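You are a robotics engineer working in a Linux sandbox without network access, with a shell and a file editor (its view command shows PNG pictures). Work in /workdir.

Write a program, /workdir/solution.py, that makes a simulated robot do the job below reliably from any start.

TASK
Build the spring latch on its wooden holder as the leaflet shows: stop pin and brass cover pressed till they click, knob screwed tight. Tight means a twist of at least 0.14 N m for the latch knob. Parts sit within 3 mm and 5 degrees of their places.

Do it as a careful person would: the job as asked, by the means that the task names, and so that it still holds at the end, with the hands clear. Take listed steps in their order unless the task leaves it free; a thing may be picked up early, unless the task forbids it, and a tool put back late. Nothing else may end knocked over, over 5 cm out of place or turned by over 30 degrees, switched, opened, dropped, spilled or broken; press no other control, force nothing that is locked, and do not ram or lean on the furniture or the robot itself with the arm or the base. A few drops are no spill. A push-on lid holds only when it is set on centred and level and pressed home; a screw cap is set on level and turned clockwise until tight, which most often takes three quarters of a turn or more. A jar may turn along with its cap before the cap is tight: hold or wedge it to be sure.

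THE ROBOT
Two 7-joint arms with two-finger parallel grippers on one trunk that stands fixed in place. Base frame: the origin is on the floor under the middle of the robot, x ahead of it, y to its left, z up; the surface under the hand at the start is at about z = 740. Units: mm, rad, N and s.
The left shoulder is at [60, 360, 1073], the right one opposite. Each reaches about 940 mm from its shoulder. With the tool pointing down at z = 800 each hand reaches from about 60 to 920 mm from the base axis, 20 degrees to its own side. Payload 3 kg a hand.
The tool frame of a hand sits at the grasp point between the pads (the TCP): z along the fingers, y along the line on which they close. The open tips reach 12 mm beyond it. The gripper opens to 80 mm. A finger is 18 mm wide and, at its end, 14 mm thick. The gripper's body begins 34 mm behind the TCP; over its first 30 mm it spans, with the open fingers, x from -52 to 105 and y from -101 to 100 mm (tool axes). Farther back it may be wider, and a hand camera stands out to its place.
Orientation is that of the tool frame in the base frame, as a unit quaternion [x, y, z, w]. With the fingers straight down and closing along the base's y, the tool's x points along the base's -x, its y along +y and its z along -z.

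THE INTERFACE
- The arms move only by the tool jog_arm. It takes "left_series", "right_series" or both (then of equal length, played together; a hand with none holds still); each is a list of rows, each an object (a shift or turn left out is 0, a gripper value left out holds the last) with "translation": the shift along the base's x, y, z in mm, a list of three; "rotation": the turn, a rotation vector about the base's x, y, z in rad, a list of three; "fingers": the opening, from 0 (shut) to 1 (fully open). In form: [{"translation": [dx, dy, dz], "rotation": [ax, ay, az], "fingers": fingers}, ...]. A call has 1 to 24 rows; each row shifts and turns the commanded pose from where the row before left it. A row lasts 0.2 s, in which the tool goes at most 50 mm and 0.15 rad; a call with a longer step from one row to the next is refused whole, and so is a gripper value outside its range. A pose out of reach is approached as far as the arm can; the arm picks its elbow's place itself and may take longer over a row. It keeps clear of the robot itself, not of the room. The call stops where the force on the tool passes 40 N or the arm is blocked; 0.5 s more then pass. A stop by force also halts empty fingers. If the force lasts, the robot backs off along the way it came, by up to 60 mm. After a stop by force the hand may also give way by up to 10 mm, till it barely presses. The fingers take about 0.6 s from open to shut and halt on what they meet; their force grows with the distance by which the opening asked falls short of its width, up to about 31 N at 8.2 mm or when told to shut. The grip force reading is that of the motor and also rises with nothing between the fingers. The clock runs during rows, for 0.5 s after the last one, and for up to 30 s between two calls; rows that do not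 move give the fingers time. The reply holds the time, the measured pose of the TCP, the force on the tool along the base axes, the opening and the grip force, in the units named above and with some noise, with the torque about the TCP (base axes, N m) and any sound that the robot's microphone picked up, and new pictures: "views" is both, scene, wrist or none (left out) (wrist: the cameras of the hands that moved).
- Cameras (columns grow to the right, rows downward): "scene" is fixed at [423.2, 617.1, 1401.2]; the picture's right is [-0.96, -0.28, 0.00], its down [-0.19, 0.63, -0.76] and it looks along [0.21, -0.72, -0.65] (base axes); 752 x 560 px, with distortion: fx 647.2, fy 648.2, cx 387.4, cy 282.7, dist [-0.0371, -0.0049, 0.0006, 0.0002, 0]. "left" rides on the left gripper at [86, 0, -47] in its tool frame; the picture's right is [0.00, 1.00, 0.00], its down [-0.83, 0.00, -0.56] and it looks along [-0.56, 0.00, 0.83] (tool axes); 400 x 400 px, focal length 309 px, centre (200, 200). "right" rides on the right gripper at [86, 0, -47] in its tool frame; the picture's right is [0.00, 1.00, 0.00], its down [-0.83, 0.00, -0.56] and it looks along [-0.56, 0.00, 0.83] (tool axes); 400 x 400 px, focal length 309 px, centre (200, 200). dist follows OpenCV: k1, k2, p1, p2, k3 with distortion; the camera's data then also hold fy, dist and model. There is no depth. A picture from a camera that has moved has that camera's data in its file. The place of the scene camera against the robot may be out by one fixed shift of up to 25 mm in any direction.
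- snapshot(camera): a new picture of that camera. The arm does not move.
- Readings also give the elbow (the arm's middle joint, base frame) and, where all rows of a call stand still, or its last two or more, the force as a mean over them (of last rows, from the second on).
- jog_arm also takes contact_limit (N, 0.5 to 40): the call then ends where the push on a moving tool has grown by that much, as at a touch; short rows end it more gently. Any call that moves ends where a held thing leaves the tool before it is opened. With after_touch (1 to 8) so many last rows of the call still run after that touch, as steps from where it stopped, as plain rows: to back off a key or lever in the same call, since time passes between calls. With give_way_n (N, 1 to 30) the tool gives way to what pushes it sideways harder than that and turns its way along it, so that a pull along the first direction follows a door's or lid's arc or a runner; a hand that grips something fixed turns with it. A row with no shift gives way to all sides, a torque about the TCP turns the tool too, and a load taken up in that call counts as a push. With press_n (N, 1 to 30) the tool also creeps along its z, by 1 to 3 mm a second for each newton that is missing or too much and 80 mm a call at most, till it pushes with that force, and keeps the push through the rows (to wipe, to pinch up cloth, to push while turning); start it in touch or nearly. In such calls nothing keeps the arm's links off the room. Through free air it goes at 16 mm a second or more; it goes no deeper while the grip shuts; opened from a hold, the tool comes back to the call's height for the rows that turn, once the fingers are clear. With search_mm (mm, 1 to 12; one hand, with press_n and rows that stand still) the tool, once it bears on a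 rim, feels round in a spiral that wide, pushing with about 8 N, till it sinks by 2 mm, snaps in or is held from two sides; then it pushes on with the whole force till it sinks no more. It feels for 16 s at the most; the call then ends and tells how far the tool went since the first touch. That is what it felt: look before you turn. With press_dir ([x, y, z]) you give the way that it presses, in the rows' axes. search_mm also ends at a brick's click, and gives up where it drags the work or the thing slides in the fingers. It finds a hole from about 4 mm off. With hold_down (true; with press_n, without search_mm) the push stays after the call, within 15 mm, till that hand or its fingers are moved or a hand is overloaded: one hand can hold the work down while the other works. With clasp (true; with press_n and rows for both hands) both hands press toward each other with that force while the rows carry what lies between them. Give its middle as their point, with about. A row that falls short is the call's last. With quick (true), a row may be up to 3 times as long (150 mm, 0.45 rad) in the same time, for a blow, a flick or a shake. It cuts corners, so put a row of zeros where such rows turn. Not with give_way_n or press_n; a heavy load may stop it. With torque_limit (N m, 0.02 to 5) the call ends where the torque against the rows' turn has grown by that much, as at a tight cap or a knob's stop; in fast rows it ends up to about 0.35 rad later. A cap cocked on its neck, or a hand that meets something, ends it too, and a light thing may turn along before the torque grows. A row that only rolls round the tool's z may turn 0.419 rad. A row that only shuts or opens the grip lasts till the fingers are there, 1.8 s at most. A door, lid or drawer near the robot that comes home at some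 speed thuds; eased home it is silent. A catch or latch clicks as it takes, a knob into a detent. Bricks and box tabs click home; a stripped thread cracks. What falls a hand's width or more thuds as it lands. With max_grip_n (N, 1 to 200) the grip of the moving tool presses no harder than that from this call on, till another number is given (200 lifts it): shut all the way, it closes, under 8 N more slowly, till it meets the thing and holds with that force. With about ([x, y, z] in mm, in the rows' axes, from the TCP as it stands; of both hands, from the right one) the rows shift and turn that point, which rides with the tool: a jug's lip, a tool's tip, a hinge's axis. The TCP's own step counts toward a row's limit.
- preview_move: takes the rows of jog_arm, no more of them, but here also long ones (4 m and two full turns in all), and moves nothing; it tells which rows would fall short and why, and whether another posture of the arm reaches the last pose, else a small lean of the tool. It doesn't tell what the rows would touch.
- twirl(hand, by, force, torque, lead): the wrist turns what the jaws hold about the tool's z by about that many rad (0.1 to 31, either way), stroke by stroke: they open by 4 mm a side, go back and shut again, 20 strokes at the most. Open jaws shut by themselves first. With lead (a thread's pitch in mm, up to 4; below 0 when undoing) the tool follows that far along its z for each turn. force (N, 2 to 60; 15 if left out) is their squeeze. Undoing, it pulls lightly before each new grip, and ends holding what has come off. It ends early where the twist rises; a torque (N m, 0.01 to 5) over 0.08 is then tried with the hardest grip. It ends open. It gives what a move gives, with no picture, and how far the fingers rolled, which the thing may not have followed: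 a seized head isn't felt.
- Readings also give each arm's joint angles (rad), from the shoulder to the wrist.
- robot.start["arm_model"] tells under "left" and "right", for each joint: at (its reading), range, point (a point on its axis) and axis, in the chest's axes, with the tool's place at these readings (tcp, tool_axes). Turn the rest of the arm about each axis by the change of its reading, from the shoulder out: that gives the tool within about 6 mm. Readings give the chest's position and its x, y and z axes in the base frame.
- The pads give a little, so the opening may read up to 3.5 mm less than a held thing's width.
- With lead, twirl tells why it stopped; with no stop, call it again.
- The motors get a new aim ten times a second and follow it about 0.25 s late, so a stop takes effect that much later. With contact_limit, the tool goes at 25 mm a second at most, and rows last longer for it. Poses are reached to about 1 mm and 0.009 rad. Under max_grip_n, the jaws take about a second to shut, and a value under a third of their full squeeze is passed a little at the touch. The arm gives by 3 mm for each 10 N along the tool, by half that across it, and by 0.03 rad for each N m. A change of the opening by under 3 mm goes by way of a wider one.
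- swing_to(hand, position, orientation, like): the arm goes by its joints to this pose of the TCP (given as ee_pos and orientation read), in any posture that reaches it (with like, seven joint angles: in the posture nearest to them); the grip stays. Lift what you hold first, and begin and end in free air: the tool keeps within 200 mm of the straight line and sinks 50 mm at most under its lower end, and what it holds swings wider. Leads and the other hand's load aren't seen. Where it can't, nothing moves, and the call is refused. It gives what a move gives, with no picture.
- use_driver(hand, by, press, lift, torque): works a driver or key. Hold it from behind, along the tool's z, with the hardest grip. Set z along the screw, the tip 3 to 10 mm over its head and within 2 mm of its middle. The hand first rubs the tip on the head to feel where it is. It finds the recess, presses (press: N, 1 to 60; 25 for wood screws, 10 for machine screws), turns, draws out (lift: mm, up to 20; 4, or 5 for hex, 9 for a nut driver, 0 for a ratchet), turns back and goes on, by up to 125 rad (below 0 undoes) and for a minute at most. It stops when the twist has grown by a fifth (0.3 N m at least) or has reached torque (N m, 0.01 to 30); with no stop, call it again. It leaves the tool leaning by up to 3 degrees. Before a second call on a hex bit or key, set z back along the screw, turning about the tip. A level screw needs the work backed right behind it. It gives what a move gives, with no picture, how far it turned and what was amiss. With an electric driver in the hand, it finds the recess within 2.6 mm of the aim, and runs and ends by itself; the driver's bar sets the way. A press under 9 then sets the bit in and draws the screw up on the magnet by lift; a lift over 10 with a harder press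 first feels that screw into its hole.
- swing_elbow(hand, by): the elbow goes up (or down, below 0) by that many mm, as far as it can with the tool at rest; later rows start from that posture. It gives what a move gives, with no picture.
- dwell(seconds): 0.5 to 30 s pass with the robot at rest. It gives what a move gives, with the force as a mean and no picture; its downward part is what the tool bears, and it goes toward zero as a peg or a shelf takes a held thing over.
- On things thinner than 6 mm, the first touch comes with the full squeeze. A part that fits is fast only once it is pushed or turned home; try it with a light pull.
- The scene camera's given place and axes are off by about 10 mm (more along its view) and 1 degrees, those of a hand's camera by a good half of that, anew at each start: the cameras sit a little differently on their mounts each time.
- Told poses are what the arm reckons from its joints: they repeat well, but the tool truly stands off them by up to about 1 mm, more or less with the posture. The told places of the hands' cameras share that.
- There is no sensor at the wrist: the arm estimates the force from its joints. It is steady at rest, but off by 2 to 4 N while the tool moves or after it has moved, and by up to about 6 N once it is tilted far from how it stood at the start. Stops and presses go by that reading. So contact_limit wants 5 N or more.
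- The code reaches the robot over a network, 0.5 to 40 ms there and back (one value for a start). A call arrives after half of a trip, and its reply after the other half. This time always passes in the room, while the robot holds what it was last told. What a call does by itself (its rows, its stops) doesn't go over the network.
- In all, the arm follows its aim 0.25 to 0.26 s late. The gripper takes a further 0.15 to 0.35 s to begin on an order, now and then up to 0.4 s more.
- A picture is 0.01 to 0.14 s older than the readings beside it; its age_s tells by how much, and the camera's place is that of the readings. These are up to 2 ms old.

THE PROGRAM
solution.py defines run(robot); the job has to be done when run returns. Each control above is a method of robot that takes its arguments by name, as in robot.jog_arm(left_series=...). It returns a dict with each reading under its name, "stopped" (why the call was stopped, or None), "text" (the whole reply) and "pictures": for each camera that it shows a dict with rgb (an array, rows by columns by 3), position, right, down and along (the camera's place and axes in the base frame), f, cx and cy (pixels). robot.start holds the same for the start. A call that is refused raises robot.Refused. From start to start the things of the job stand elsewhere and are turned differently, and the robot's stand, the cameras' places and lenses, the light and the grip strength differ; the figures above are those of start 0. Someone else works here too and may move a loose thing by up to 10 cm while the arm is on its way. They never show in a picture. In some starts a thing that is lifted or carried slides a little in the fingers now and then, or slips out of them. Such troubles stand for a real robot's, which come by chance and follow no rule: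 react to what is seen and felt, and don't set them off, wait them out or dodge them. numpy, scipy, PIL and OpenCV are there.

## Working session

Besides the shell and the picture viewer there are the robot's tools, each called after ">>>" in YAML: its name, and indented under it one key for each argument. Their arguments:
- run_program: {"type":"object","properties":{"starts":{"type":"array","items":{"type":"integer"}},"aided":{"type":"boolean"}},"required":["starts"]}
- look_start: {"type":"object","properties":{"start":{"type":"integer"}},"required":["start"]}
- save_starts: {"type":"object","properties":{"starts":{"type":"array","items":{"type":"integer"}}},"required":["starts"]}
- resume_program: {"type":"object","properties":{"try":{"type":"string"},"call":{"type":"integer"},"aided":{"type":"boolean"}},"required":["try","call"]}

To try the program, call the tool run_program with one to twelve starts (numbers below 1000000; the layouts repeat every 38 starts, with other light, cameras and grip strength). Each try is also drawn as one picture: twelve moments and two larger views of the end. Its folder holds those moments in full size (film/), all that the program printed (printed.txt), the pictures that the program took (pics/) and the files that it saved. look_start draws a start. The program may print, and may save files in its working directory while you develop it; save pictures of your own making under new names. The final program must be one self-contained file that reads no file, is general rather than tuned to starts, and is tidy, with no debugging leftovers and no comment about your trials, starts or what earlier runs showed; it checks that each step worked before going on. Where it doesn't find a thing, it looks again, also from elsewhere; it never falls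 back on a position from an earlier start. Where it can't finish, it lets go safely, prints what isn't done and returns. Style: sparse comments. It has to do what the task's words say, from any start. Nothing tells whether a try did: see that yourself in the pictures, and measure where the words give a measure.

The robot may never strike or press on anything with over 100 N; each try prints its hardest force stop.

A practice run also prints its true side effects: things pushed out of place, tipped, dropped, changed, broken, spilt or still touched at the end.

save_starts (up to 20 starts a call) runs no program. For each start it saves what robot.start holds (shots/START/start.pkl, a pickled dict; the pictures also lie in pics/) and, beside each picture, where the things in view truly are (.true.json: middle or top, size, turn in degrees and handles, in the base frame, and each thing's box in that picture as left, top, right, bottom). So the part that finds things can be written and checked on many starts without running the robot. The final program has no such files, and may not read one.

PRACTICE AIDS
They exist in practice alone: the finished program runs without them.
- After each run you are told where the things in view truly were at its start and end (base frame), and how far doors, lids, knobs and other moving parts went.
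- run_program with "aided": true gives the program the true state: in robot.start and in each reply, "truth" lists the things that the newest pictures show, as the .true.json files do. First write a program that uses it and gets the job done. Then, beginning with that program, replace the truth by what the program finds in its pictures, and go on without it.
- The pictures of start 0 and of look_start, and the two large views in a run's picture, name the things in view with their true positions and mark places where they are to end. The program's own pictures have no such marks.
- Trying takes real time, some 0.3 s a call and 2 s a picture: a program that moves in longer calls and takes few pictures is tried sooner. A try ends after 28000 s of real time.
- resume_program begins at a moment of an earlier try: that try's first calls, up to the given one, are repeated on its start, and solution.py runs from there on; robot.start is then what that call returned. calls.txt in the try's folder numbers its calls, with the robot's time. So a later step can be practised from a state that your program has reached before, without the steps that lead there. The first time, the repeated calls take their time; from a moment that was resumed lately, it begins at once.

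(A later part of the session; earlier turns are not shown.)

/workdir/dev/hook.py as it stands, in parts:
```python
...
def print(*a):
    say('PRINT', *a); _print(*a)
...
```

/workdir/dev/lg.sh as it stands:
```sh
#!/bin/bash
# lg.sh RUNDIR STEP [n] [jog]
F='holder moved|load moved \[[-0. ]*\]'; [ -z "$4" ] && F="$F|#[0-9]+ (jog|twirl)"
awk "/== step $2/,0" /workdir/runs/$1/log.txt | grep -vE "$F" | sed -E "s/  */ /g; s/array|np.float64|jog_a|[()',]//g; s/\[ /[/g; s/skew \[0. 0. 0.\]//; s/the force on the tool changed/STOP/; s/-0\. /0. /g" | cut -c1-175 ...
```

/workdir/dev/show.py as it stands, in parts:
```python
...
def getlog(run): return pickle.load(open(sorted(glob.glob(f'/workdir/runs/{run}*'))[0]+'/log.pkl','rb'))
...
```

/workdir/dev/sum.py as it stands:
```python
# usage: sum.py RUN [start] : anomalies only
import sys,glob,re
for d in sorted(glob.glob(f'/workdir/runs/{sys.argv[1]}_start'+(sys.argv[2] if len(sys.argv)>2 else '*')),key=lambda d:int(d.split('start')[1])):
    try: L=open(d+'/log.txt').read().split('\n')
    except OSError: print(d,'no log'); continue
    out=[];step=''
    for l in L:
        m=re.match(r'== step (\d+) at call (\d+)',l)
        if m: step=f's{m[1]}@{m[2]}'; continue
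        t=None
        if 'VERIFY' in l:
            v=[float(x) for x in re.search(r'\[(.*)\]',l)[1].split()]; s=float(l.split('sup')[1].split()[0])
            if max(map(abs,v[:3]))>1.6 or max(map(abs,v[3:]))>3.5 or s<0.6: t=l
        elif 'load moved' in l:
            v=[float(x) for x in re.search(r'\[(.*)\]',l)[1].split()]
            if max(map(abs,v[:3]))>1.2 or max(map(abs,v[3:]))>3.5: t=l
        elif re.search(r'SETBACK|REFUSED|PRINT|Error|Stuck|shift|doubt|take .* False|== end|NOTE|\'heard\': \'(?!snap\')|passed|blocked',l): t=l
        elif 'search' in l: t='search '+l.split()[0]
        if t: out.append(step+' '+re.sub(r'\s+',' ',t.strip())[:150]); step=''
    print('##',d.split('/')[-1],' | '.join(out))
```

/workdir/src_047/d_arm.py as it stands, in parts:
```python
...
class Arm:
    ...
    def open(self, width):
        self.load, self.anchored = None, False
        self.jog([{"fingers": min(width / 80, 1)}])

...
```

View /workdir/runs/048_start35/film.png

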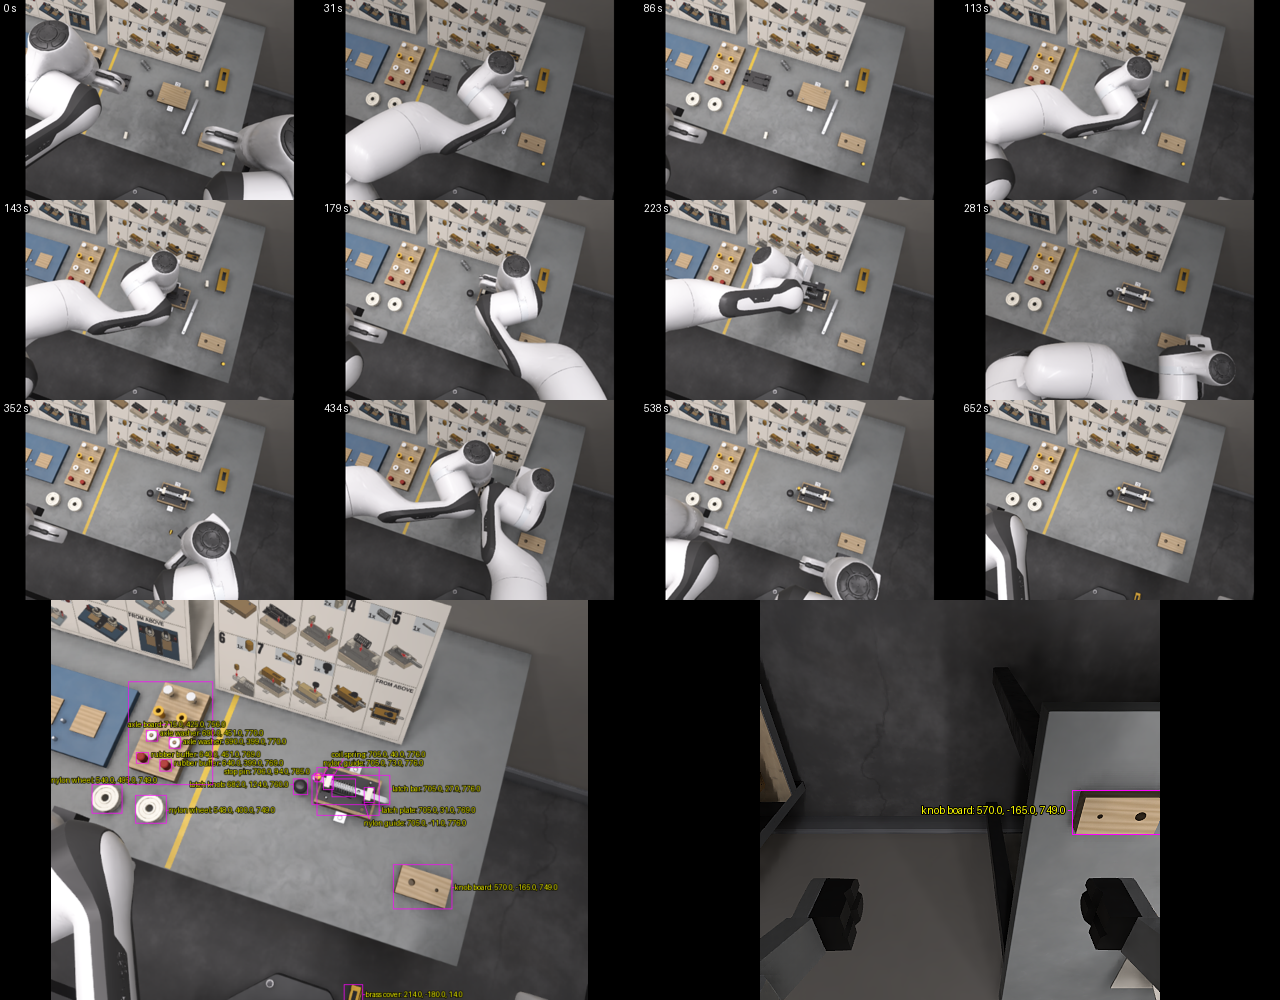

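```bash
cd /workdir; dev/lg.sh 048_start35 7 40 j| cut -c1-200; sed -n '301,330p' runs/048_start35/calls.txt | tr '\n' ';'; python - <<'E'
exec(open('dev/show.py').read().split("if __name__")[0])
L=getlog('048_start35')['log']
print([(i,e['tag'],e['call']) for i,e in enumerate(L) if i>70])
E
```

```text
== step 7 at call 288 clock 460.9 [-0.3 1. 0.9] [0.9 1. -0.6]
 plan cover [830.4 -140.4 754. ] tilt 0 4.1 right lean [0. 0.] [0.1 0. ] yaw -177 90 open 49.5  at [-18. 0. 20.] to [704.3 49.7 781.6]
 #296  r {contac: 7} [172. 105.3 20.1] F [-1.1 -0.5 1.8] w 49.7 
 #297  r {max_gr: 60} [172. 105.4 20.1] F [-1.4 0.1 1.3] w 37.4 
 take cover True moved [-1.5 -0.9 -0.1 0.1] rates [0.72 0.79]
 NOTE drop cover [25. -47.]
 #304  r {} [-12.1 -86.7 85.6] F [-1.8 0.5 1.4] w 51.5 {heard: thud} 
 SETBACK #307 the cover slipped out of the fingers
== step 7 at call 309 clock 489.3 [-2.2 0.7 2.2] [1.2 0.9 -0.7]
 stock cover:None
 inspect cover False [616.5 23.3 754. ] tilt False v77 tip False res [0.36 665 33 770]
 stock cover:None
 inspect cover False [714.2 91.5 777.4] tilt False v80 tip False res [0.27 705 74 758]
 inspect cover False [746.1 93.9 758.8] tilt False v82 tip False res [0.27 705 78 787]
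 stock cover:None
 inspect cover False [468.6 328.4 758.8] tilt False v92 tip False res [0.32 481 316 758]
 inspect cover False [639.6 328.6 758.8] tilt False v94 tip False res [0.32 662 316 758]
 stock cover:None
 inspect cover False [505.2 324.3 758.8] tilt False v104 tip False res [0.33 494 315 757]
 inspect cover False [758. 322.4 758.8] tilt False v106 tip False res [0.33 746 341 771]
 stock cover:None
 inspect cover False [586.6 328.7 754. ] tilt False v116 tip False res [0.29 605 316 758]
PRINT Stopped: the cover wasnt found. Not done: cover knob.
== end call 369 clock 652.4 cpu 97
301 478.7 s jog_arm;302 482.6 s jog_arm;303 483.8 s jog_arm;304 484.7 s jog_arm;305 485.8 s jog_arm;306 486.5 s jog_arm;307 487.8 s jog_arm;308 488.6 s jog_arm;309 489.3 s jog_arm;310 491.1 s jog_arm;311 492.4 s jog_arm;312 493.1 s jog_arm;313 495.2 s jog_arm;314 495.9 s jog_arm;315 499.3 s jog_arm;316 500.0 s jog_arm;317 504.2 s jog_arm;318 505.0 s jog_arm;319 508.7 s jog_arm;320 512.3 s jog_arm;321 513.6 s jog_arm;322 514.3 s jog_arm;323 517.7 s jog_arm;324 518.4 s jog_arm;325 524.7 s jog_arm;326 525.4 s jog_arm;327 528.8 s jog_arm;328 529.5 s jog_arm;329 535.4 s jog_arm;330 537.7 s jog_arm;[(71, 'hover', 271), (72, 'reach', 293), (73, 'reach', 295), (74, 'note_load', 299), (75, 'look_at', 312), (76, 'look_at', 314), (77, 'look_at', 316), (78, 'look_at', 318), (79, 'look_at', 322), (80, 'look_at', 324), (81, 'look_at', 326), (82, 'look_at', 328), (83, 'survey', 330), (84, 'survey', 330), (85, 'survey', 331), (86, 'survey', 331), (87, 'survey', 332), (88, 'survey', 332), (89, 'survey', 333), (90, 'survey', 333), (91, 'look_at', 336), (92, 'look_at', 338), (93, 'look_at', 340), (94, 'look_at', 342), (95, 'survey', 344), (96, 'survey', 344), (97, 'survey', 345), (98, 'survey', 345), (99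, 'survey', 346), (100, 'survey', 346), (101, 'survey', 347), (102, 'survey', 347), (103, 'look_at', 350), (104, 'look_at', 352), (105, 'look_at', 354), (106, 'look_at', 356), (107, 'survey', 358), (108, 'survey', 358), (109, 'survey', 359), (110, 'survey', 359), (111, 'survey', 360), (112, 'survey', 360), (113, 'survey', 361), (114, 'survey', 361), (115, 'look_at', 364), (116, 'look_at', 366)]
```

```bash
cd /workdir; python dev/show.py 048_start35 "[73,74,75,76]" 4 0.9 plain; ls runs/048_start35/ runs/048_start35/film | head -40
```

```text
runs/048_start35/:
calls.txt
film
film.png
log.pkl
log.txt
pics
printed.txt
solution.py

runs/048_start35/film:
00_0s.png
01_31s.png
02_86s.png
03_113s.png
04_143s.png
05_179s.png
06_223s.png
07_281s.png
08_352s.png
09_434s.png
10_538s.png
11_652s.png
```

View /workdir/dev/v.png

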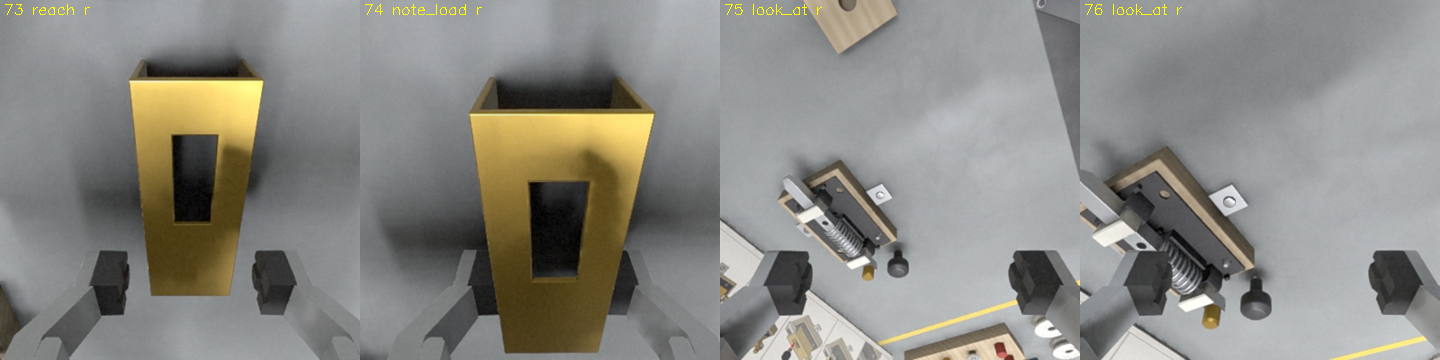

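>>> run_program:
  starts: [101,103,105,107,109,111]

```text
start 101: the program ran to its end; ended at 1494 s after 988 calls; force stops 2, the hardest at 44 N; side effects: none; picture: runs/049_start101/film.png
truly, at the start (base frame, mm): latch plate middle [755.0, 140.0, 749.0], turned -44.0 degrees; nylon guide middle [659.0, -21.0, 753.0], turned 18.0 degrees; nylon guide middle [795.0, 18.0, 753.0], turned 76.0 degrees; coil spring middle [649.0, -268.0, 751.0], turned -46.0 degrees; latch bar middle [544.0, 23.0, 746.0], turned 125.0 degrees; brass cover middle [816.0, -312.0, 754.0], turned 11.0 degrees; latch knob middle [546.0, -127.0, 751.0], turned 153.0 degrees; stop pin middle [676.0, -380.0, 750.0], turned 67.0 degrees; knob board middle [570.0, -315.0, 749.0], turned -90.0 degrees; nylon wheel middle [548.0, 250.0, 749.0], turned -90.0 degrees; rubber buffer middle [640.0, 249.0, 769.0], turned -90.0 degrees; nylon wheel middle [540.0, 345.0, 749.0], turned -90.0 degrees; rubber buffer middle [640.0, 301.0, 769.0], turned -90.0 degrees; axle washer middle [690.0, 249.0, 770.0], turned -90.0 degrees; axle washer middle [690.0, 301.0, 770.0], turned -90.0 degrees; brass bush middle [740.0, 249.0, 773.0], turned -90.0 degrees
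truly, at the end (base frame, mm): latch plate middle [705.0, -120.0, 769.0], turned -90.0 degrees; nylon guide middle [705.0, -162.0, 776.0], turned 90.0 degrees; nylon guide middle [705.0, -94.0, 783.0], turned 90.0 degrees; coil spring middle [705.0, -130.0, 779.0], turned 90.0 degrees; latch bar middle [705.0, -150.0, 777.0], turned -90.0 degrees; brass cover middle [816.0, -312.0, 754.0], turned 11.0 degrees; latch knob middle [546.0, -127.0, 751.0], turned 153.0 degrees; stop pin middle [586.0, -319.0, 768.0], turned -9.0 degrees; knob board middle [567.0, -318.0, 749.0], turned -91.0 degrees; brass bush middle [740.0, 301.0, 773.0], turned -90.0 degrees; axle board middle [715.0, 275.0, 756.0], turned -90.0 degrees; brass bush middle [740.0, 249.0, 773.0], turned -90.0 degrees; axle bolt middle [790.0, 301.0, 765.0], turned -90.0 degrees; axle bolt middle [790.0, 249.0, 765.0], turned -70.0 degrees
Stopped: the stop pin didn't click. Not done: stop pin, cover, knob.

start 103: the program ran to its end; ended at 907 s after 515 calls; force stops 0; side effects: none; picture: runs/049_start103/film.png
truly, at the start (base frame, mm): latch plate middle [718.0, 166.0, 749.0], turned -43.0 degrees; nylon guide middle [585.0, -58.0, 753.0], turned -160.0 degrees; nylon guide middle [733.0, 41.0, 753.0], turned 57.0 degrees; coil spring middle [633.0, 44.0, 751.0], turned -106.0 degrees; latch bar middle [700.0, -194.0, 746.0], turned 107.0 degrees; brass cover middle [866.0, -256.0, 754.0], turned -142.0 degrees; latch knob middle [838.0, -166.0, 760.0], turned 149.0 degrees; stop pin middle [551.0, -348.0, 750.0], turned 157.0 degrees; rubber buffer middle [690.0, 299.0, 769.0], turned -90.0 degrees; axle washer middle [740.0, 299.0, 770.0], turned -90.0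 degrees; knob board middle [620.0, -265.0, 749.0], turned -90.0 degrees; rubber buffer middle [690.0, 351.0, 769.0], turned -90.0 degrees; nylon wheel middle [598.0, 300.0, 749.0], turned -90.0 degrees; brass bush middle [790.0, 299.0, 773.0], turned -90.0 degrees; axle washer middle [740.0, 351.0, 770.0], turned -90.0 degrees; brass bush middle [790.0, 351.0, 773.0], turned -90.0 degrees
truly, at the end (base frame, mm): latch plate middle [755.0, -70.0, 769.0], turned -91.0 degrees; nylon guide middle [754.0, -112.0, 776.0], turned -91.0 degrees; latch bar middle [754.0, -75.0, 775.0], turned -90.0 degrees; brass cover middle [755.0, -70.0, 777.0], turned -91.0 degrees; latch knob middle [754.0, -92.0, 796.0], turned -173.0 degrees; stop pin middle [755.0, -7.0, 785.0], turned 99.0 degrees; nylon wheel middle [590.0, 395.0, 749.0], turned -90.0 degrees; nylon wheel middle [598.0, 300.0, 749.0], turned -90.0 degrees; knob board middle [621.0, -264.0, 749.0], turned -90.0 degrees; rubber buffer middle [690.0, 351.0, 769.0], turned -90.0 degrees; rubber buffer middle [690.0, 299.0, 769.0], turned -90.0 degrees; axle washer middle [740.0, 351.0, 770.0], turned -90.0 degrees; axle washer middle [740.0, 299.0, 770.0], turned -90.0 degrees; axle board middle [765.0, 325.0, 756.0], turned -90.0 degrees; brass bush middle [790.0, 351.0, 773.0], turned -90.0 degrees; brass bush middle [790.0, 299.0, 773.0], turned -90.0 degrees

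start 105: the program ran to its end; ended at 511 s after 308 calls; force stops 0; side effects: none; picture: runs/049_start105/film.png
truly, at the start (base frame, mm): latch plate middle [576.0, 98.0, 749.0], turned -50.0 degrees; nylon guide middle [666.0, 102.0, 753.0], turned 20.0 degrees; nylon guide middle [666.0, -66.0, 753.0], turned -30.0 degrees; coil spring middle [873.0, 206.0, 751.0], turned 6.0 degrees; latch bar middle [822.0, -151.0, 746.0], turned 83.0 degrees; brass cover middle [892.0, -153.0, 754.0], turned -91.0 degrees; latch knob middle [751.0, 98.0, 760.0], turned 3.0 degrees; stop pin middle [546.0, -184.0, 750.0], turned 28.0 degrees; knob board middle [620.0, -165.0, 749.0], turned -90.0 degrees; nylon wheel middle [598.0, 400.0, 749.0], turned -90.0 degrees; rubber buffer middle [690.0, 399.0, 769.0], turned -90.0 degrees; rubber buffer middle [690.0, 451.0, 769.0], turned -90.0 degrees; axle washer middle [740.0, 399.0, 770.0], turned -90.0 degrees; nylon wheel middle [590.0, 495.0, 749.0], turned -90.0 degrees; axle washer middle [740.0, 451.0, 770.0], turned -90.0 degrees; brass bush middle [790.0, 399.0, 773.0], turned -90.0 degrees
truly, at the end (base frame, mm): latch plate middle [756.0, 31.0, 769.0], turned -90.0 degrees; nylon guide middle [756.0, 73.0, 776.0], turned -90.0 degrees; nylon guide middle [756.0, -11.0, 776.0], turned 90.0 degrees; coil spring middle [756.0, 39.0, 776.0], turned -90.0 degrees; latch bar middle [756.0, 25.0, 776.0], turned -90.0 degrees; brass cover middle [892.0, -153.0, 754.0], turned -91.0 degrees; latch knob middle [620.0, -191.0, 772.0], turned -38.0 degrees; stop pin middle [836.0, 43.0, 747.0], turned -91.0 degrees; knob board middle [620.0, -165.0, 749.0], turned -90.0 degrees; axle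 board middle [765.0, 425.0, 756.0], turned -90.0 degrees; brass bush middle [790.0, 399.0, 773.0], turned -90.0 degrees
Stopped: the stop pin couldn't be taken. Not done: stop pin, cover, knob.

start 107: the program ran to its end; ended at 1084 s after 613 calls; force stops 0; side effects: none; picture: runs/049_start107/film.png
truly, at the start (base frame, mm): latch plate middle [754.0, 226.0, 749.0], turned 171.0 degrees; nylon guide middle [649.0, 239.0, 753.0], turned 46.0 degrees; nylon guide middle [660.0, -46.0, 753.0], turned 144.0 degrees; coil spring middle [581.0, 269.0, 751.0], turned -90.0 degrees; latch bar middle [530.0, 53.0, 746.0], turned 141.0 degrees; brass cover middle [778.0, -34.0, 754.0], turned -40.0 degrees; latch knob middle [657.0, 31.0, 760.0], turned -69.0 degrees; stop pin middle [768.0, 96.0, 750.0], turned 18.0 degrees; nylon wheel middle [548.0, 450.0, 749.0], turned -90.0 degrees; rubber buffer middle [640.0, 449.0, 769.0], turned -90.0 degrees; axle washer middle [690.0, 449.0, 770.0], turned -90.0 degrees; rubber buffer middle [640.0, 501.0, 769.0], turned -90.0 degrees; brass bush middle [740.0, 449.0, 773.0], turned -90.0 degrees; axle washer middle [690.0, 501.0, 770.0], turned -90.0 degrees; nylon wheel middle [540.0, 545.0, 749.0], turned -90.0 degrees; axle board middle [715.0, 475.0, 756.0], turned -90.0 degrees
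truly, at the end (base frame, mm): latch plate middle [705.0, 80.0, 769.0], turned -91.0 degrees; coil spring middle [705.0, 90.0, 776.0], turned -91.0 degrees; latch bar middle [704.0, 75.0, 775.0], turned -91.0 degrees; brass cover middle [705.0, 80.0, 777.0], turned -91.0 degrees; latch knob middle [704.0, 58.0, 796.0], turned -112.0 degrees; stop pin middle [705.0, 143.0, 786.0], turned 49.0 degrees; rubber buffer middle [640.0, 449.0, 769.0], turned -90.0 degrees; rubber buffer middle [640.0, 501.0, 769.0], turned -90.0 degrees; axle washer middle [690.0, 501.0, 770.0], turned -90.0 degrees; knob board middle [570.0, -116.0, 749.0], turned -90.0 degrees; axle board middle [715.0, 475.0, 756.0], turned -90.0 degrees

start 109: the program ran to its end; ended at 1130 s after 644 calls; force stops 0; side effects: none; picture: runs/049_start109/film.png
truly, at the start (base frame, mm): latch plate middle [762.0, 163.0, 749.0], turned 38.0 degrees; nylon guide middle [589.0, 81.0, 753.0], turned -84.0 degrees; nylon guide middle [531.0, 119.0, 753.0], turned 68.0 degrees; coil spring middle [624.0, 244.0, 751.0], turned 113.0 degrees; latch bar middle [497.0, -74.0, 746.0], turned -107.0 degrees; brass cover middle [773.0, -147.0, 754.0], turned 69.0 degrees; latch knob middle [733.0, -39.0, 760.0], turned 162.0 degrees; stop pin middle [647.0, -60.0, 750.0], turned 112.0 degrees; knob board middle [570.0, -165.0, 749.0], turned -90.0 degrees; nylon wheel middle [548.0, 400.0, 749.0], turned -90.0 degrees; rubber buffer middle [640.0, 399.0, 769.0], turned -90.0 degrees; rubber buffer middle [640.0, 451.0, 769.0], turned -90.0 degrees; axle washer middle [690.0, 399.0, 770.0], turned -90.0 degrees; nylon wheel middle [540.0, 495.0, 749.0], turned -90.0 degrees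; axle washer middle [690.0, 451.0, 770.0], turned -90.0 degrees; brass bush middle [740.0, 399.0, 773.0], turned -90.0 degrees
truly, at the end (base frame, mm): latch plate middle [705.0, 30.0, 769.0], turned -91.0 degrees; nylon guide middle [706.0, 72.0, 776.0], turned -91.0 degrees; coil spring middle [705.0, 39.0, 776.0], turned 89.0 degrees; latch bar middle [705.0, 25.0, 775.0], turned -92.0 degrees; brass cover middle [705.0, 30.0, 777.0], turned -91.0 degrees; stop pin middle [707.0, 93.0, 785.0], turned 69.0 degrees; nylon wheel middle [548.0, 400.0, 749.0], turned -90.0 degrees; nylon wheel middle [540.0, 495.0, 749.0], turned -90.0 degrees; rubber buffer middle [640.0, 399.0, 769.0], turned -90.0 degrees; rubber buffer middle [640.0, 451.0, 769.0], turned -90.0 degrees; knob board middle [570.0, -165.0, 749.0], turned -90.0 degrees; axle washer middle [690.0, 399.0, 770.0], turned -90.0 degrees; axle washer middle [690.0, 451.0, 770.0], turned -90.0 degrees; axle board middle [715.0, 425.0, 756.0], turned -90.0 degrees

start 111: the program ran to its end; ended at 441 s after 214 calls; force stops 0; side effects: sb spring on the floor; picture: runs/049_start111/film.png
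truly, at the start (base frame, mm): latch plate middle [698.0, 279.0, 749.0], turned 92.0 degrees; nylon guide middle [495.0, 160.0, 753.0], turned 96.0 degrees; nylon guide middle [793.0, -83.0, 753.0], turned -77.0 degrees; coil spring middle [796.0, 184.0, 751.0], turned -123.0 degrees; latch bar middle [646.0, -57.0, 746.0], turned -6.0 degrees; brass cover middle [830.0, -141.0, 754.0], turned 3.0 degrees; latch knob middle [682.0, 124.0, 760.0], turned -82.0 degrees; stop pin middle [508.0, -227.0, 750.0], turned 82.0 degrees; rubber buffer middle [640.0, 399.0, 769.0], turned -90.0 degrees; axle washer middle [690.0, 399.0, 770.0], turned -90.0 degrees; nylon wheel middle [548.0, 400.0, 749.0], turned -90.0 degrees; brass bush middle [740.0, 399.0, 773.0], turned -90.0 degrees; rubber buffer middle [640.0, 451.0, 769.0], turned -90.0 degrees; knob board middle [570.0, -165.0, 749.0], turned -90.0 degrees; axle washer middle [690.0, 451.0, 770.0], turned -90.0 degrees; axle board middle [715.0, 425.0, 756.0], turned -90.0 degrees
truly, at the end (base frame, mm): latch plate middle [704.0, 29.0, 769.0], turned -90.0 degrees; nylon guide middle [704.0, -13.0, 776.0], turned 90.0 degrees; nylon guide middle [704.0, 71.0, 776.0], turned -90.0 degrees; coil spring middle [447.0, 150.0, 11.0], turned 80.0 degrees; latch bar middle [646.0, -57.0, 746.0], turned -6.0 degrees; brass cover middle [830.0, -141.0, 754.0], turned 3.0 degrees; latch knob middle [682.0, 124.0, 760.0], turned -82.0 degrees; stop pin middle [508.0, -227.0, 750.0], turned 82.0 degrees; nylon wheel middle [548.0, 400.0, 749.0], turned -90.0 degrees; rubber buffer middle [640.0, 399.0, 769.0], turned -90.0 degrees; rubber buffer middle [640.0, 451.0, 769.0], turned -90.0 degrees; knob board middle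 [570.0, -165.0, 749.0], turned -90.0 degrees; axle washer middle [690.0, 399.0, 770.0], turned -90.0 degrees; axle washer middle [690.0, 451.0, 770.0], turned -90.0 degrees; axle board middle [715.0, 425.0, 756.0], turned -90.0 degrees; brass bush middle [740.0, 399.0, 773.0], turned -90.0 degrees
Stopped: the spring wasn't found. Not done: spring, bar, stop pin, cover, knob.
```

```bash
cd /workdir; python dev/sum.py 049 | cut -c1-1300
```

```text
## 049_start101 s3@78 search #103 | s6@161 shift stop pin True [565.6 -6.8 750. ] |  shift stop pin True [555.6 3.2 750. ] |  shift stop pin True [ 570.1 -314.9 768. ] |  NOTE drop stop pin [36. 3.] |  SETBACK #269 the stop pin slipped out of the fingers | s6@271 shift stop pin False [ 708.1 -172.3 790.6] |  NOTE tug stop pin True [-142.5 165.5 -41.9] |  shift stop pin True [ 570.1 -314.9 768. ] |  v100 load moved [-7.2 0. -5.9 0. 12.9 -0.1] rate 0.79 |  #382 jog_a l {} [-68.3 0.3 68.5] F [-0. -2. 7.1] w 13.0 the force on the tool passed |  SETBACK #382 the left arm was stopped on its way |  #387 jog_a l {} [-47.3 -8.7 76.1] F [-1.6 -0.5 -0.3] w 12.8 the force on the tool passed |  SETBACK #387 the left arm was stopped on its way |  v101 load moved [ 2.2 -0. -2. 0. 7.9 -0.1] rate 0.80 | s6@393 shift stop pin True [ 584.1 -315. 768. ] |  SETBACK #450 the fingers met something over the bar | s6@458 SETBACK #488 the fingers met something over the bar | s6@496 SETBACK #528 the fingers met something over the bar | s6@536 SETBACK #620 the stop pin didn't click | s6@630 SETBACK #703 the stop pin didn't click | s6@713 SETBACK #791 the stop pin didn't click | s6@801 SETBACK #881 the stop pin didn't click | s6@891 SETBACK #975 the stop pin didn't click |  PRINT Stopped: the stop pin didn't
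## 049_start103 s2@47 search #72 | s3@75 search #94 | s6@163 NOTE drop stop pin [-14. -32.] |  SETBACK #185 the stop pin slipped out of the fingers | s6@187 shift stop pin True [ 620.1 -264.8 768. ] | s7@266 NOTE drop cover [26. 11.] |  SETBACK #285 the cover slipped out of the fingers | s7@287 shift cover True [635.2 115. 790. ] |  shift cover True [635.2 115. 754. ] | s8@374 shift knob True [ 620.6 -290.7 772. ] |  NOTE drop knob [-74. -11.] |  SETBACK #421 the knob slipped out of the fingers | s8@423 shift knob True [ 622.1 -290.6 772.1] |  == end call 515 clock 906.9 cpu 79
## 049_start105 s1@19 shift knob True [ 619.8 -191.6 772.1] | s2@81 search #102 | s5@167 shift bar True [594.1 -10.9 746. ] | s6@222 NOTE drop stop pin [-6. 40.] |  SETBACK #244 the stop pin slipped out of the fingers | s6@246 shift stop pin False [835.6 43.2 746.9] |  NOTE tug stop pin False [0. 0. 0.] |  SETBACK #254 the stop pin couldn't be taken | s6@256 shift stop pin False [835.6 43. 746.9] |  NOTE tug stop pin False [0. 0. 0.] |  SETBACK #260 the stop pin couldn't be taken | s6@262 shift stop pin False [835.5 43.2 746.9] |  NOTE tug stop pin False [0. 0. 0.] |  SETBACK #266 the stop pin couldn't be taken | s6@268 shift stop pin False [835.6 43.3 746.9] |  NOTE tug stop pin False [0. 0. 0.] |  SETBACK #272 the stop pin couldn't be taken | s6@274 shift stop pin False [835.7 43.3 746.9] |  NOTE tug stop pin False [0. 0. 0.] |  SETBACK #278 the stop pin couldn't be taken | s6@280 shift stop pin False [835.5 43.1 746.9] |  NOTE tug stop pin False [0. 0. 0.] |  SETBACK #284 the stop pin couldn't be taken | s6@286 shift stop pin False [835.7 43.2 746.9] |  NOTE tug stop pin False [0. 0. 0.] |  SETBACK #290 the stop pin couldn't be taken | s6@292 shift stop pin False [835.5 43.2 746.9] |  NOTE tug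 stop pin False [0. 0. 0.] |  SETBACK #296 the stop pin couldn't be taken | s6@298 sh
## 049_start107 s1@19 shift knob True [ 570.1 -140.5 772.1] | s2@83 SETBACK #98 the guide slipped out of the fingers | s2@100 search #130 | s3@133 search #159 | s6@223 NOTE drop stop pin [-61. 42.] |  SETBACK #244 the stop pin slipped out of the fingers | s6@246 shift stop pin True [566.2 5.2 746.9] |  shift stop pin True [ 570.2 -114.4 768. ] | s7@349 NOTE drop cover [ 9. -12.] |  SETBACK #368 the cover slipped out of the fingers | s7@370 shift cover True [546.2 15.2 790. ] |  shift cover True [546.2 15.2 754. ] | s8@446 NOTE drop knob [23. 24.] |  SETBACK #467 the knob slipped out of the fingers | s8@469 shift knob False [767.2 27.6 751.2] |  NOTE tug knob True [-210.9 -22.5 -0. ] |  shift knob True [ 570. -141. 772.1] |  == end call 613 clock 1083.6 cpu 117
## 049_start109 s1@18 shift knob True [ 569.9 -191.2 772. ] |  SETBACK #75 the plate slipped out of the fingers | s1@77 SETBACK #101 the plate slipped out of the fingers | s1@103 SETBACK #124 the plate slipped out of the fingers | s1@126 SETBACK #148 the plate slipped out of the fingers | s1@150 shift plate True [740.4 215. 749.4] | s2@205 search #231 | s3@234 search #260 | s5@298 shift bar True [550.4 -5. 746. ] | s6@348 NOTE drop stop pin [-77. 27.] |  SETBACK #369 the stop pin slipped out of the fingers | s6@371 shift stop pin True [560.4 5. 750. ] |  shift stop pin True [ 569.9 -165.1 767.9] | s7@472 NOTE drop cover [ 46. -41.] |  SETBACK #494 the cover slipped out of the fingers | s8@529 NOTE drop knob [ 34. -49.] |  SETBACK #547 the knob slipped out of the fingers | s8@549 shift knob True [ 569.9 -191.1 772. ] |  v147 load moved [0.1 0. 1.6 0. 0.5 0. ] rate 0.92 |  == end call 644 clock 1130.2 cpu 131
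## 049_start111 s1@18 v17 load moved [-0.1 0.1 2.4 0. 0.2 -0. ] rate 0.86 | s2@46 search #75 | s3@78 search #103 | s4@106 take spring False moved [-1.1 0.3 -0.1 -1.1] rates [0.47, 0.18] |  shift spring True [796.5 187.8 751. ] |  #140 jog_a l {} [-63.3 -52.5 73.4] F [ 0.5 -0. 0.6] w 52.2 {'heard': 'thud'} |  SETBACK #140 the spring slipped out of the fingers | s4@142 PRINT Stopped: the spring wasn't found. Not done: spring, bar, stop pin, cover, knob. |  == end call 214 clock 441.0 cpu 92
```

```bash
cd /workdir; dev/lg.sh 049_start101 6 45 | cut -c1-170; echo ------; dev/lg.sh 049_start105 6 25 | cut -c1-170; echo -----; dev/lg.sh 049_start111 4 14 j | cut -c1-170
```

```text
== step 6 at call 161 clock 261.3 [0.3 -0.5 -0.3] [0.2 0.7 0.1]
 plan stop pin [676.7 -379.9 750. ] tilt 0 None
 inspect stop pin True [676.6 -380. 750. ] tilt 0 v45 tip 0 res [0.93 677 -380 750]
 plan stop pin [676.6 -380. 750. ] tilt 0 None
 plan stop pin [676.6 -380. 750. ] tilt 0 1.1 right lean [0. -0.] [0. -0.] yaw 12 60 open 25.5  at [0. 0. 13.] to [565.6 -6.8 753. ]
 take stop pin True moved [0.3 0.2 0. 0.9] rates [0.97 0.95]
 shift stop pin True [565.6 -6.8 750. ]
 stock stop pin:[565 -7 750]
 inspect stop pin False [565.3 -7.2 750. ] tilt False v52 tip False res [0.06 570 -27 747]
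 stock stop pin:[478 -29 750]
 inspect stop pin True [477.6 -28.5 750. ] tilt 180 v55 tip 0 res [0.97 478 -29 750]
 plan stop pin [477.6 -28.5 750. ] tilt 180 None
 plan stop pin [477.6 -28.5 750. ] tilt 180 None
 plan stop pin [477.6 -28.5 750. ] tilt 180 None
 plan stop pin [477.6 -28.5 750. ] tilt 180 None
 plan stop pin [477.6 -28.5 750. ] tilt 180 7.3 right lean [-43.  16.4] [0. -16.] yaw 69 0 open 25.5  at [-3.3 0.  4. ] to [551.9 3.2 755.8]
 take stop pin True moved [-0.5 0.1 0. 0.1] rates [0.94 0.92]
 v59 load moved [-0.1 0. 0.4 0. 1.6 0.2] rate 0.92
 shift stop pin True [555.6 3.2 750. ]
 stock stop pin:[551 7 747]
 inspect stop pin True [551.2 6.3 746.9] tilt 90 v62 tip 0 res [0.95 551 6 747]
 plan stop pin [551.2 6.3 746.9] tilt 90 None
 plan stop pin [551.2 6.3 746.9] tilt 90 10.9 left lean [-0.8 47. ] [-37.3 -21.4] yaw 1 -60 open 25.5  at [-9.4 0.  17. ] to [565.4 -306.8 775. ]
 take stop pin True moved [0. -1.3 0.2 0. ] rates [0.95 0.91]
 shift stop pin True [570.1 -314.9 768. ]
 stock stop pin:[570 -314 768]
 inspect stop pin True [570.2 -313.6 768. ] tilt 0 v69 tip 0 res [0.91 570 -314 768]
 plan stop pin [570.2 -313.6 768. ] tilt 0 7.3 left lean [-18.  -12.7] [-21.2 -5.8] yaw -55 -75 open 25.5  at [-7.5 0.  20.2] to [702.3 -48.2 794.8]
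 take stop pin True moved [4.2 -1.6 0. 0.3] rates [0.94 0.77]
 NOTE drop stop pin [36. 3.]
 SETBACK #269 the stop pin slipped out of the fingers
== step 6 at call 271 clock 439.3 [0.6 1.4 0.3] [0.4 -0.5 -0.4]
 stock stop pin:None
 inspect stop pin True [708.1 -172.3 790.6] tilt 104 v77 tip 14 res [0.91 708 -172 791 0.9 708 -172 791]
 plan stop pin [708.1 -172.3 790.6] tilt 104 None
 plan stop pin [708.1 -172.3 790.6] tilt 104 None
 plan stop pin [708.1 -172.3 790.6] tilt 104 None
 plan stop pin [708.1 -172.3 790.6] tilt 104 None
 shift stop pin False [708.1 -172.3 790.6]
 plan stop pin [708.1 -172.3 790.6] tilt 104 17.2 right lean [38.8 1.9] [38.8 1.9] yaw 46 46 open 31.5 skew [-7.8 2.1 30. ] at [8.7 0.  11.9] to [707.4 -176.3 798.6]
 take stop pin True moved [0.1 0. 0.6 0. ] rates [0.94 0.9]
 v81 load moved [-0.3 0.4 -0.8 0. -0.5 0.2] rate 0.49
 NOTE tug stop pin True [-142.5 165.5 -41.9]
 stock stop pin:[563 -20 747]
 inspect stop pin True [563.5 -18.6 746.9] tilt 90 v84 tip 0 res [0.91 564 -19 747]
------
== step 6 at call 222 clock 373.1 [-0.6 -0.5 0.6] [0.3 1.1 0.3]
 plan stop pin [545.7 -184. 750. ] tilt 0 2.7 left lean [0. -0.] [0.1 0.2] yaw -60 -90 open 25.5  at [0.  0.  20.5] to [755.8 94.3 794.9]
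 take stop pin True moved [0.7 0.1 0. -1.8] rates [0.96 0.99]
 NOTE drop stop pin [-6. 40.]
 SETBACK #244 the stop pin slipped out of the fingers
== step 6 at call 246 clock 405.7 [0.2 1.4 0.7] [-0.1 -0.4 0.1]
 stock stop pin:[836 43 747]
 inspect stop pin True [835.6 43.2 746.9] tilt 90 v66 tip 0 res [1.01 836 43 747]
 plan stop pin [835.6 43.2 746.9] tilt 90 None
 plan stop pin [835.6 43.2 746.9] tilt 90 None
 plan stop pin [835.6 43.2 746.9] tilt 90 None
 plan stop pin [835.6 43.2 746.9] tilt 90 None
 shift stop pin False [835.6 43.2 746.9]
 plan stop pin [835.6 43.2 746.9] tilt 90 None
 NOTE tug stop pin False [0. 0. 0.]
 SETBACK #254 the stop pin couldnt be taken
== step 6 at call 256 clock 425.3 [0.1 1.3 0.7] [-0.1 -0.4 0.1]
 inspect stop pin True [835.6 43. 746.9] tilt 90 v68 tip 0 res [1.0 836 43 747]
 plan stop pin [835.6 43. 746.9] tilt 90 None
 plan stop pin [835.6 43. 746.9] tilt 90 None
 plan stop pin [835.6 43. 746.9] tilt 90 None
 plan stop pin [835.6 43. 746.9] tilt 90 None
 shift stop pin False [835.6 43. 746.9]
 plan stop pin [835.6 43. 746.9] tilt 90 None
 NOTE tug stop pin False [0. 0. 0.]
-----
== step 4 at call 106 clock 194.3 [0.3 1. 0.4] [0.1 -0.5 -0.1]
 plan spring [796.2 184.9 751. ] tilt 0 None
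 inspect spring True [795.6 187. 751. ] tilt 180 v33 tip 0 res [0.87 796 187 751]
 plan spring [795.6 187. 751. ] tilt 180 None
 plan spring [795.6 187. 751. ] tilt 180 6.0 left lean [-8.2 -12.5] [0. 0.] yaw -33 -90 open 57.5  at [0. 0. 4.] to [551.7 25.7 755. ]
 take spring False moved [-1.1 0.3 -0.1 -1.1] rates [0.47 0.18]
 shift spring True [796.5 187.8 751. ]
 stock spring:[793 189 751]
 inspect spring True [794.9 186.8 751. ] tilt 0 v38 tip 0 res [0.85 795 187 751]
 plan spring [794.9 186.8 751. ] tilt 0 None
 plan spring [794.9 186.8 751. ] tilt 0 5.7 left lean [-7.9 -12.7] [0. 0.] yaw -32 -90 open 57.5  at [0.  -2.8 2.8] to [551.7 25.7 755. ]
 #132  l {contac: 7} [-158.6 90.4 13.9] F [0.7 -3.3 0.2] w 58.0 
 #133  l {max_gr: 60} [-158.7 90.5 14.1] F [0.5 -3.5 0. ] w 46.1 
 take spring True moved [-1.6 0.2 0.1 1.1] rates [0.5 0.25]
```

```bash
cd /workdir; awk '/NOTE tug stop pin/,0' runs/049_start101/log.txt | sed -E "s/  */ /g; s/array|np.float64|jog_a|[()',]//g; s/\[ /[/g" | cut -c1-190 | sed -n '8,42p'; python dev/show.py 049_start101 "[95,96,97,98,99,100]" 3 1.2
```

```text
 take stop pin True moved [0. -0.2 -0.1 -0. ] rates [0.91 0.91]
 #321  r {contac: 6} [196.1 -143.2 35.2] F [1.8 1.1 1.5] w 12.6 the force on the tool changed
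 shift stop pin True [570.1 -314.9 768. ]
 stock stop pin:[571 -314 768]
 inspect stop pin True [570.3 -313.2 768. ] tilt 0 v91 tip 0 res [0.89 570 -313 768]
 plan stop pin [570.3 -313.2 768. ] tilt 0 7.3 left lean [-19.1 -10.9] [-21.2 -5.6] yaw -60 -75 open 25.5 skew [0. 0. 0.] at [-7.5 0.  20.2] to [703.8 -51.6 795.8]
 #339  l {contac: 7} [188.5 -138.9 36.5] F [0.5 -0.8 0.2] w 25.9 
 #340  l {max_gr: 60} [188.5 -138.8 36.4] F [0.2 -1.1 0.2] w 12.8 
 take stop pin True moved [3.8 -1.4 0. 0.7] rates [0.95 0.66]
 v95 holder moved [-0.1 0.1 0.3 0. ] base [-1.2 0.2 0.3 -0.4] sup 0.92 0.82
 v96 holder moved [-1.7 -0.4 -0.8 -0.2] base [-1.7 -0.4 -0.8 -0.2] sup 0.76 0.76
 #355  r {contac: 7} [65.4 -1.3 40.3] F [-0. 1.4 0.9] w 17.8 
 #356  r {max_gr: 60} [65.4 -1.4 40.4] F [0.2 0.5 0.9] w 11.8 
 v97 holder moved [1.6 0.2 0.8 0. ] base [2. 0.4 0.8 -0. ] sup 0.87 0.79
 hover leave [-70.4 -0.2 53.6]
 #368  l {contac: 7} [-70. 0.2 56.5] F [-0.1 -0.9 -1.3] w 12.8 the force on the tool changed
 #369  l {press_: 11} [-69.8 0.3 54.4] F [-2.1 -3.5 9.9] w 12.8 
 #370  l {press_: 11} [-69.9 0.3 53.6] F [-2.1 -3.4 10. ] w 12.8 
 #371  l {press_: 11} [-69.9 0.4 53.5] F [-2.1 -3.4 10.4] w 12.8 
 #372  l {press_: 17} [-69.7 0.5 53.2] F [-3.4 -5.9 16.9] w 12.8 
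 #373  l {press_: 24} [-69.6 0.7 52.8] F [-5. -9.5 23.6] w 12.8 
 v100 load moved [-7.2 0. -5.9 0. 12.9 -0.1] rate 0.79
 #382  l {} [-68.3 0.3 68.5] F [-0. -2. 7.1] w 13.0 the force on the tool passed 
 SETBACK #382 the left arm was stopped on its way
 #387  l {} [-47.3 -8.7 76.1] F [-1.6 -0.5 -0.3] w 12.8 the force on the tool passed 
 SETBACK #387 the left arm was stopped on its way
 v101 load moved [2.2 -0. -2. 0. 7.9 -0.1] rate 0.80
 #391  l {contac: 6} [188.9 -138.3 32.2] F [-2.1 -1. 2.8] w 12.8 
== step 6 at call 393 clock 635.4 [0.8 1.2 0.2] [-0.5 -0.5 0.5]
 stock stop pin:[580 -323 765]
 inspect stop pin True [580.1 -323. 764.9] tilt 90 v104 tip 0 res [0.95 580 -323 765]
 plan stop pin [580.1 -323. 764.9] tilt 90 None
 plan stop pin [580.1 -323. 764.9] tilt 90 11.9 right lean [38.8 31.6] [19.9 -34.7] yaw -51 30 open 19.5 skew [0. 0. 0.] at [-9.2 0.  17.5] to [576.1 -319.6 775.5]
 #408  r {contac: 7} [207.5 -121.5 31.7] F [1. -0.5 -0.4] w 19.9 
 #409  r {max_gr: 60} [207.9 -121.4 31.5] F [1.4 0.2 -0.2] w 12.4 
```

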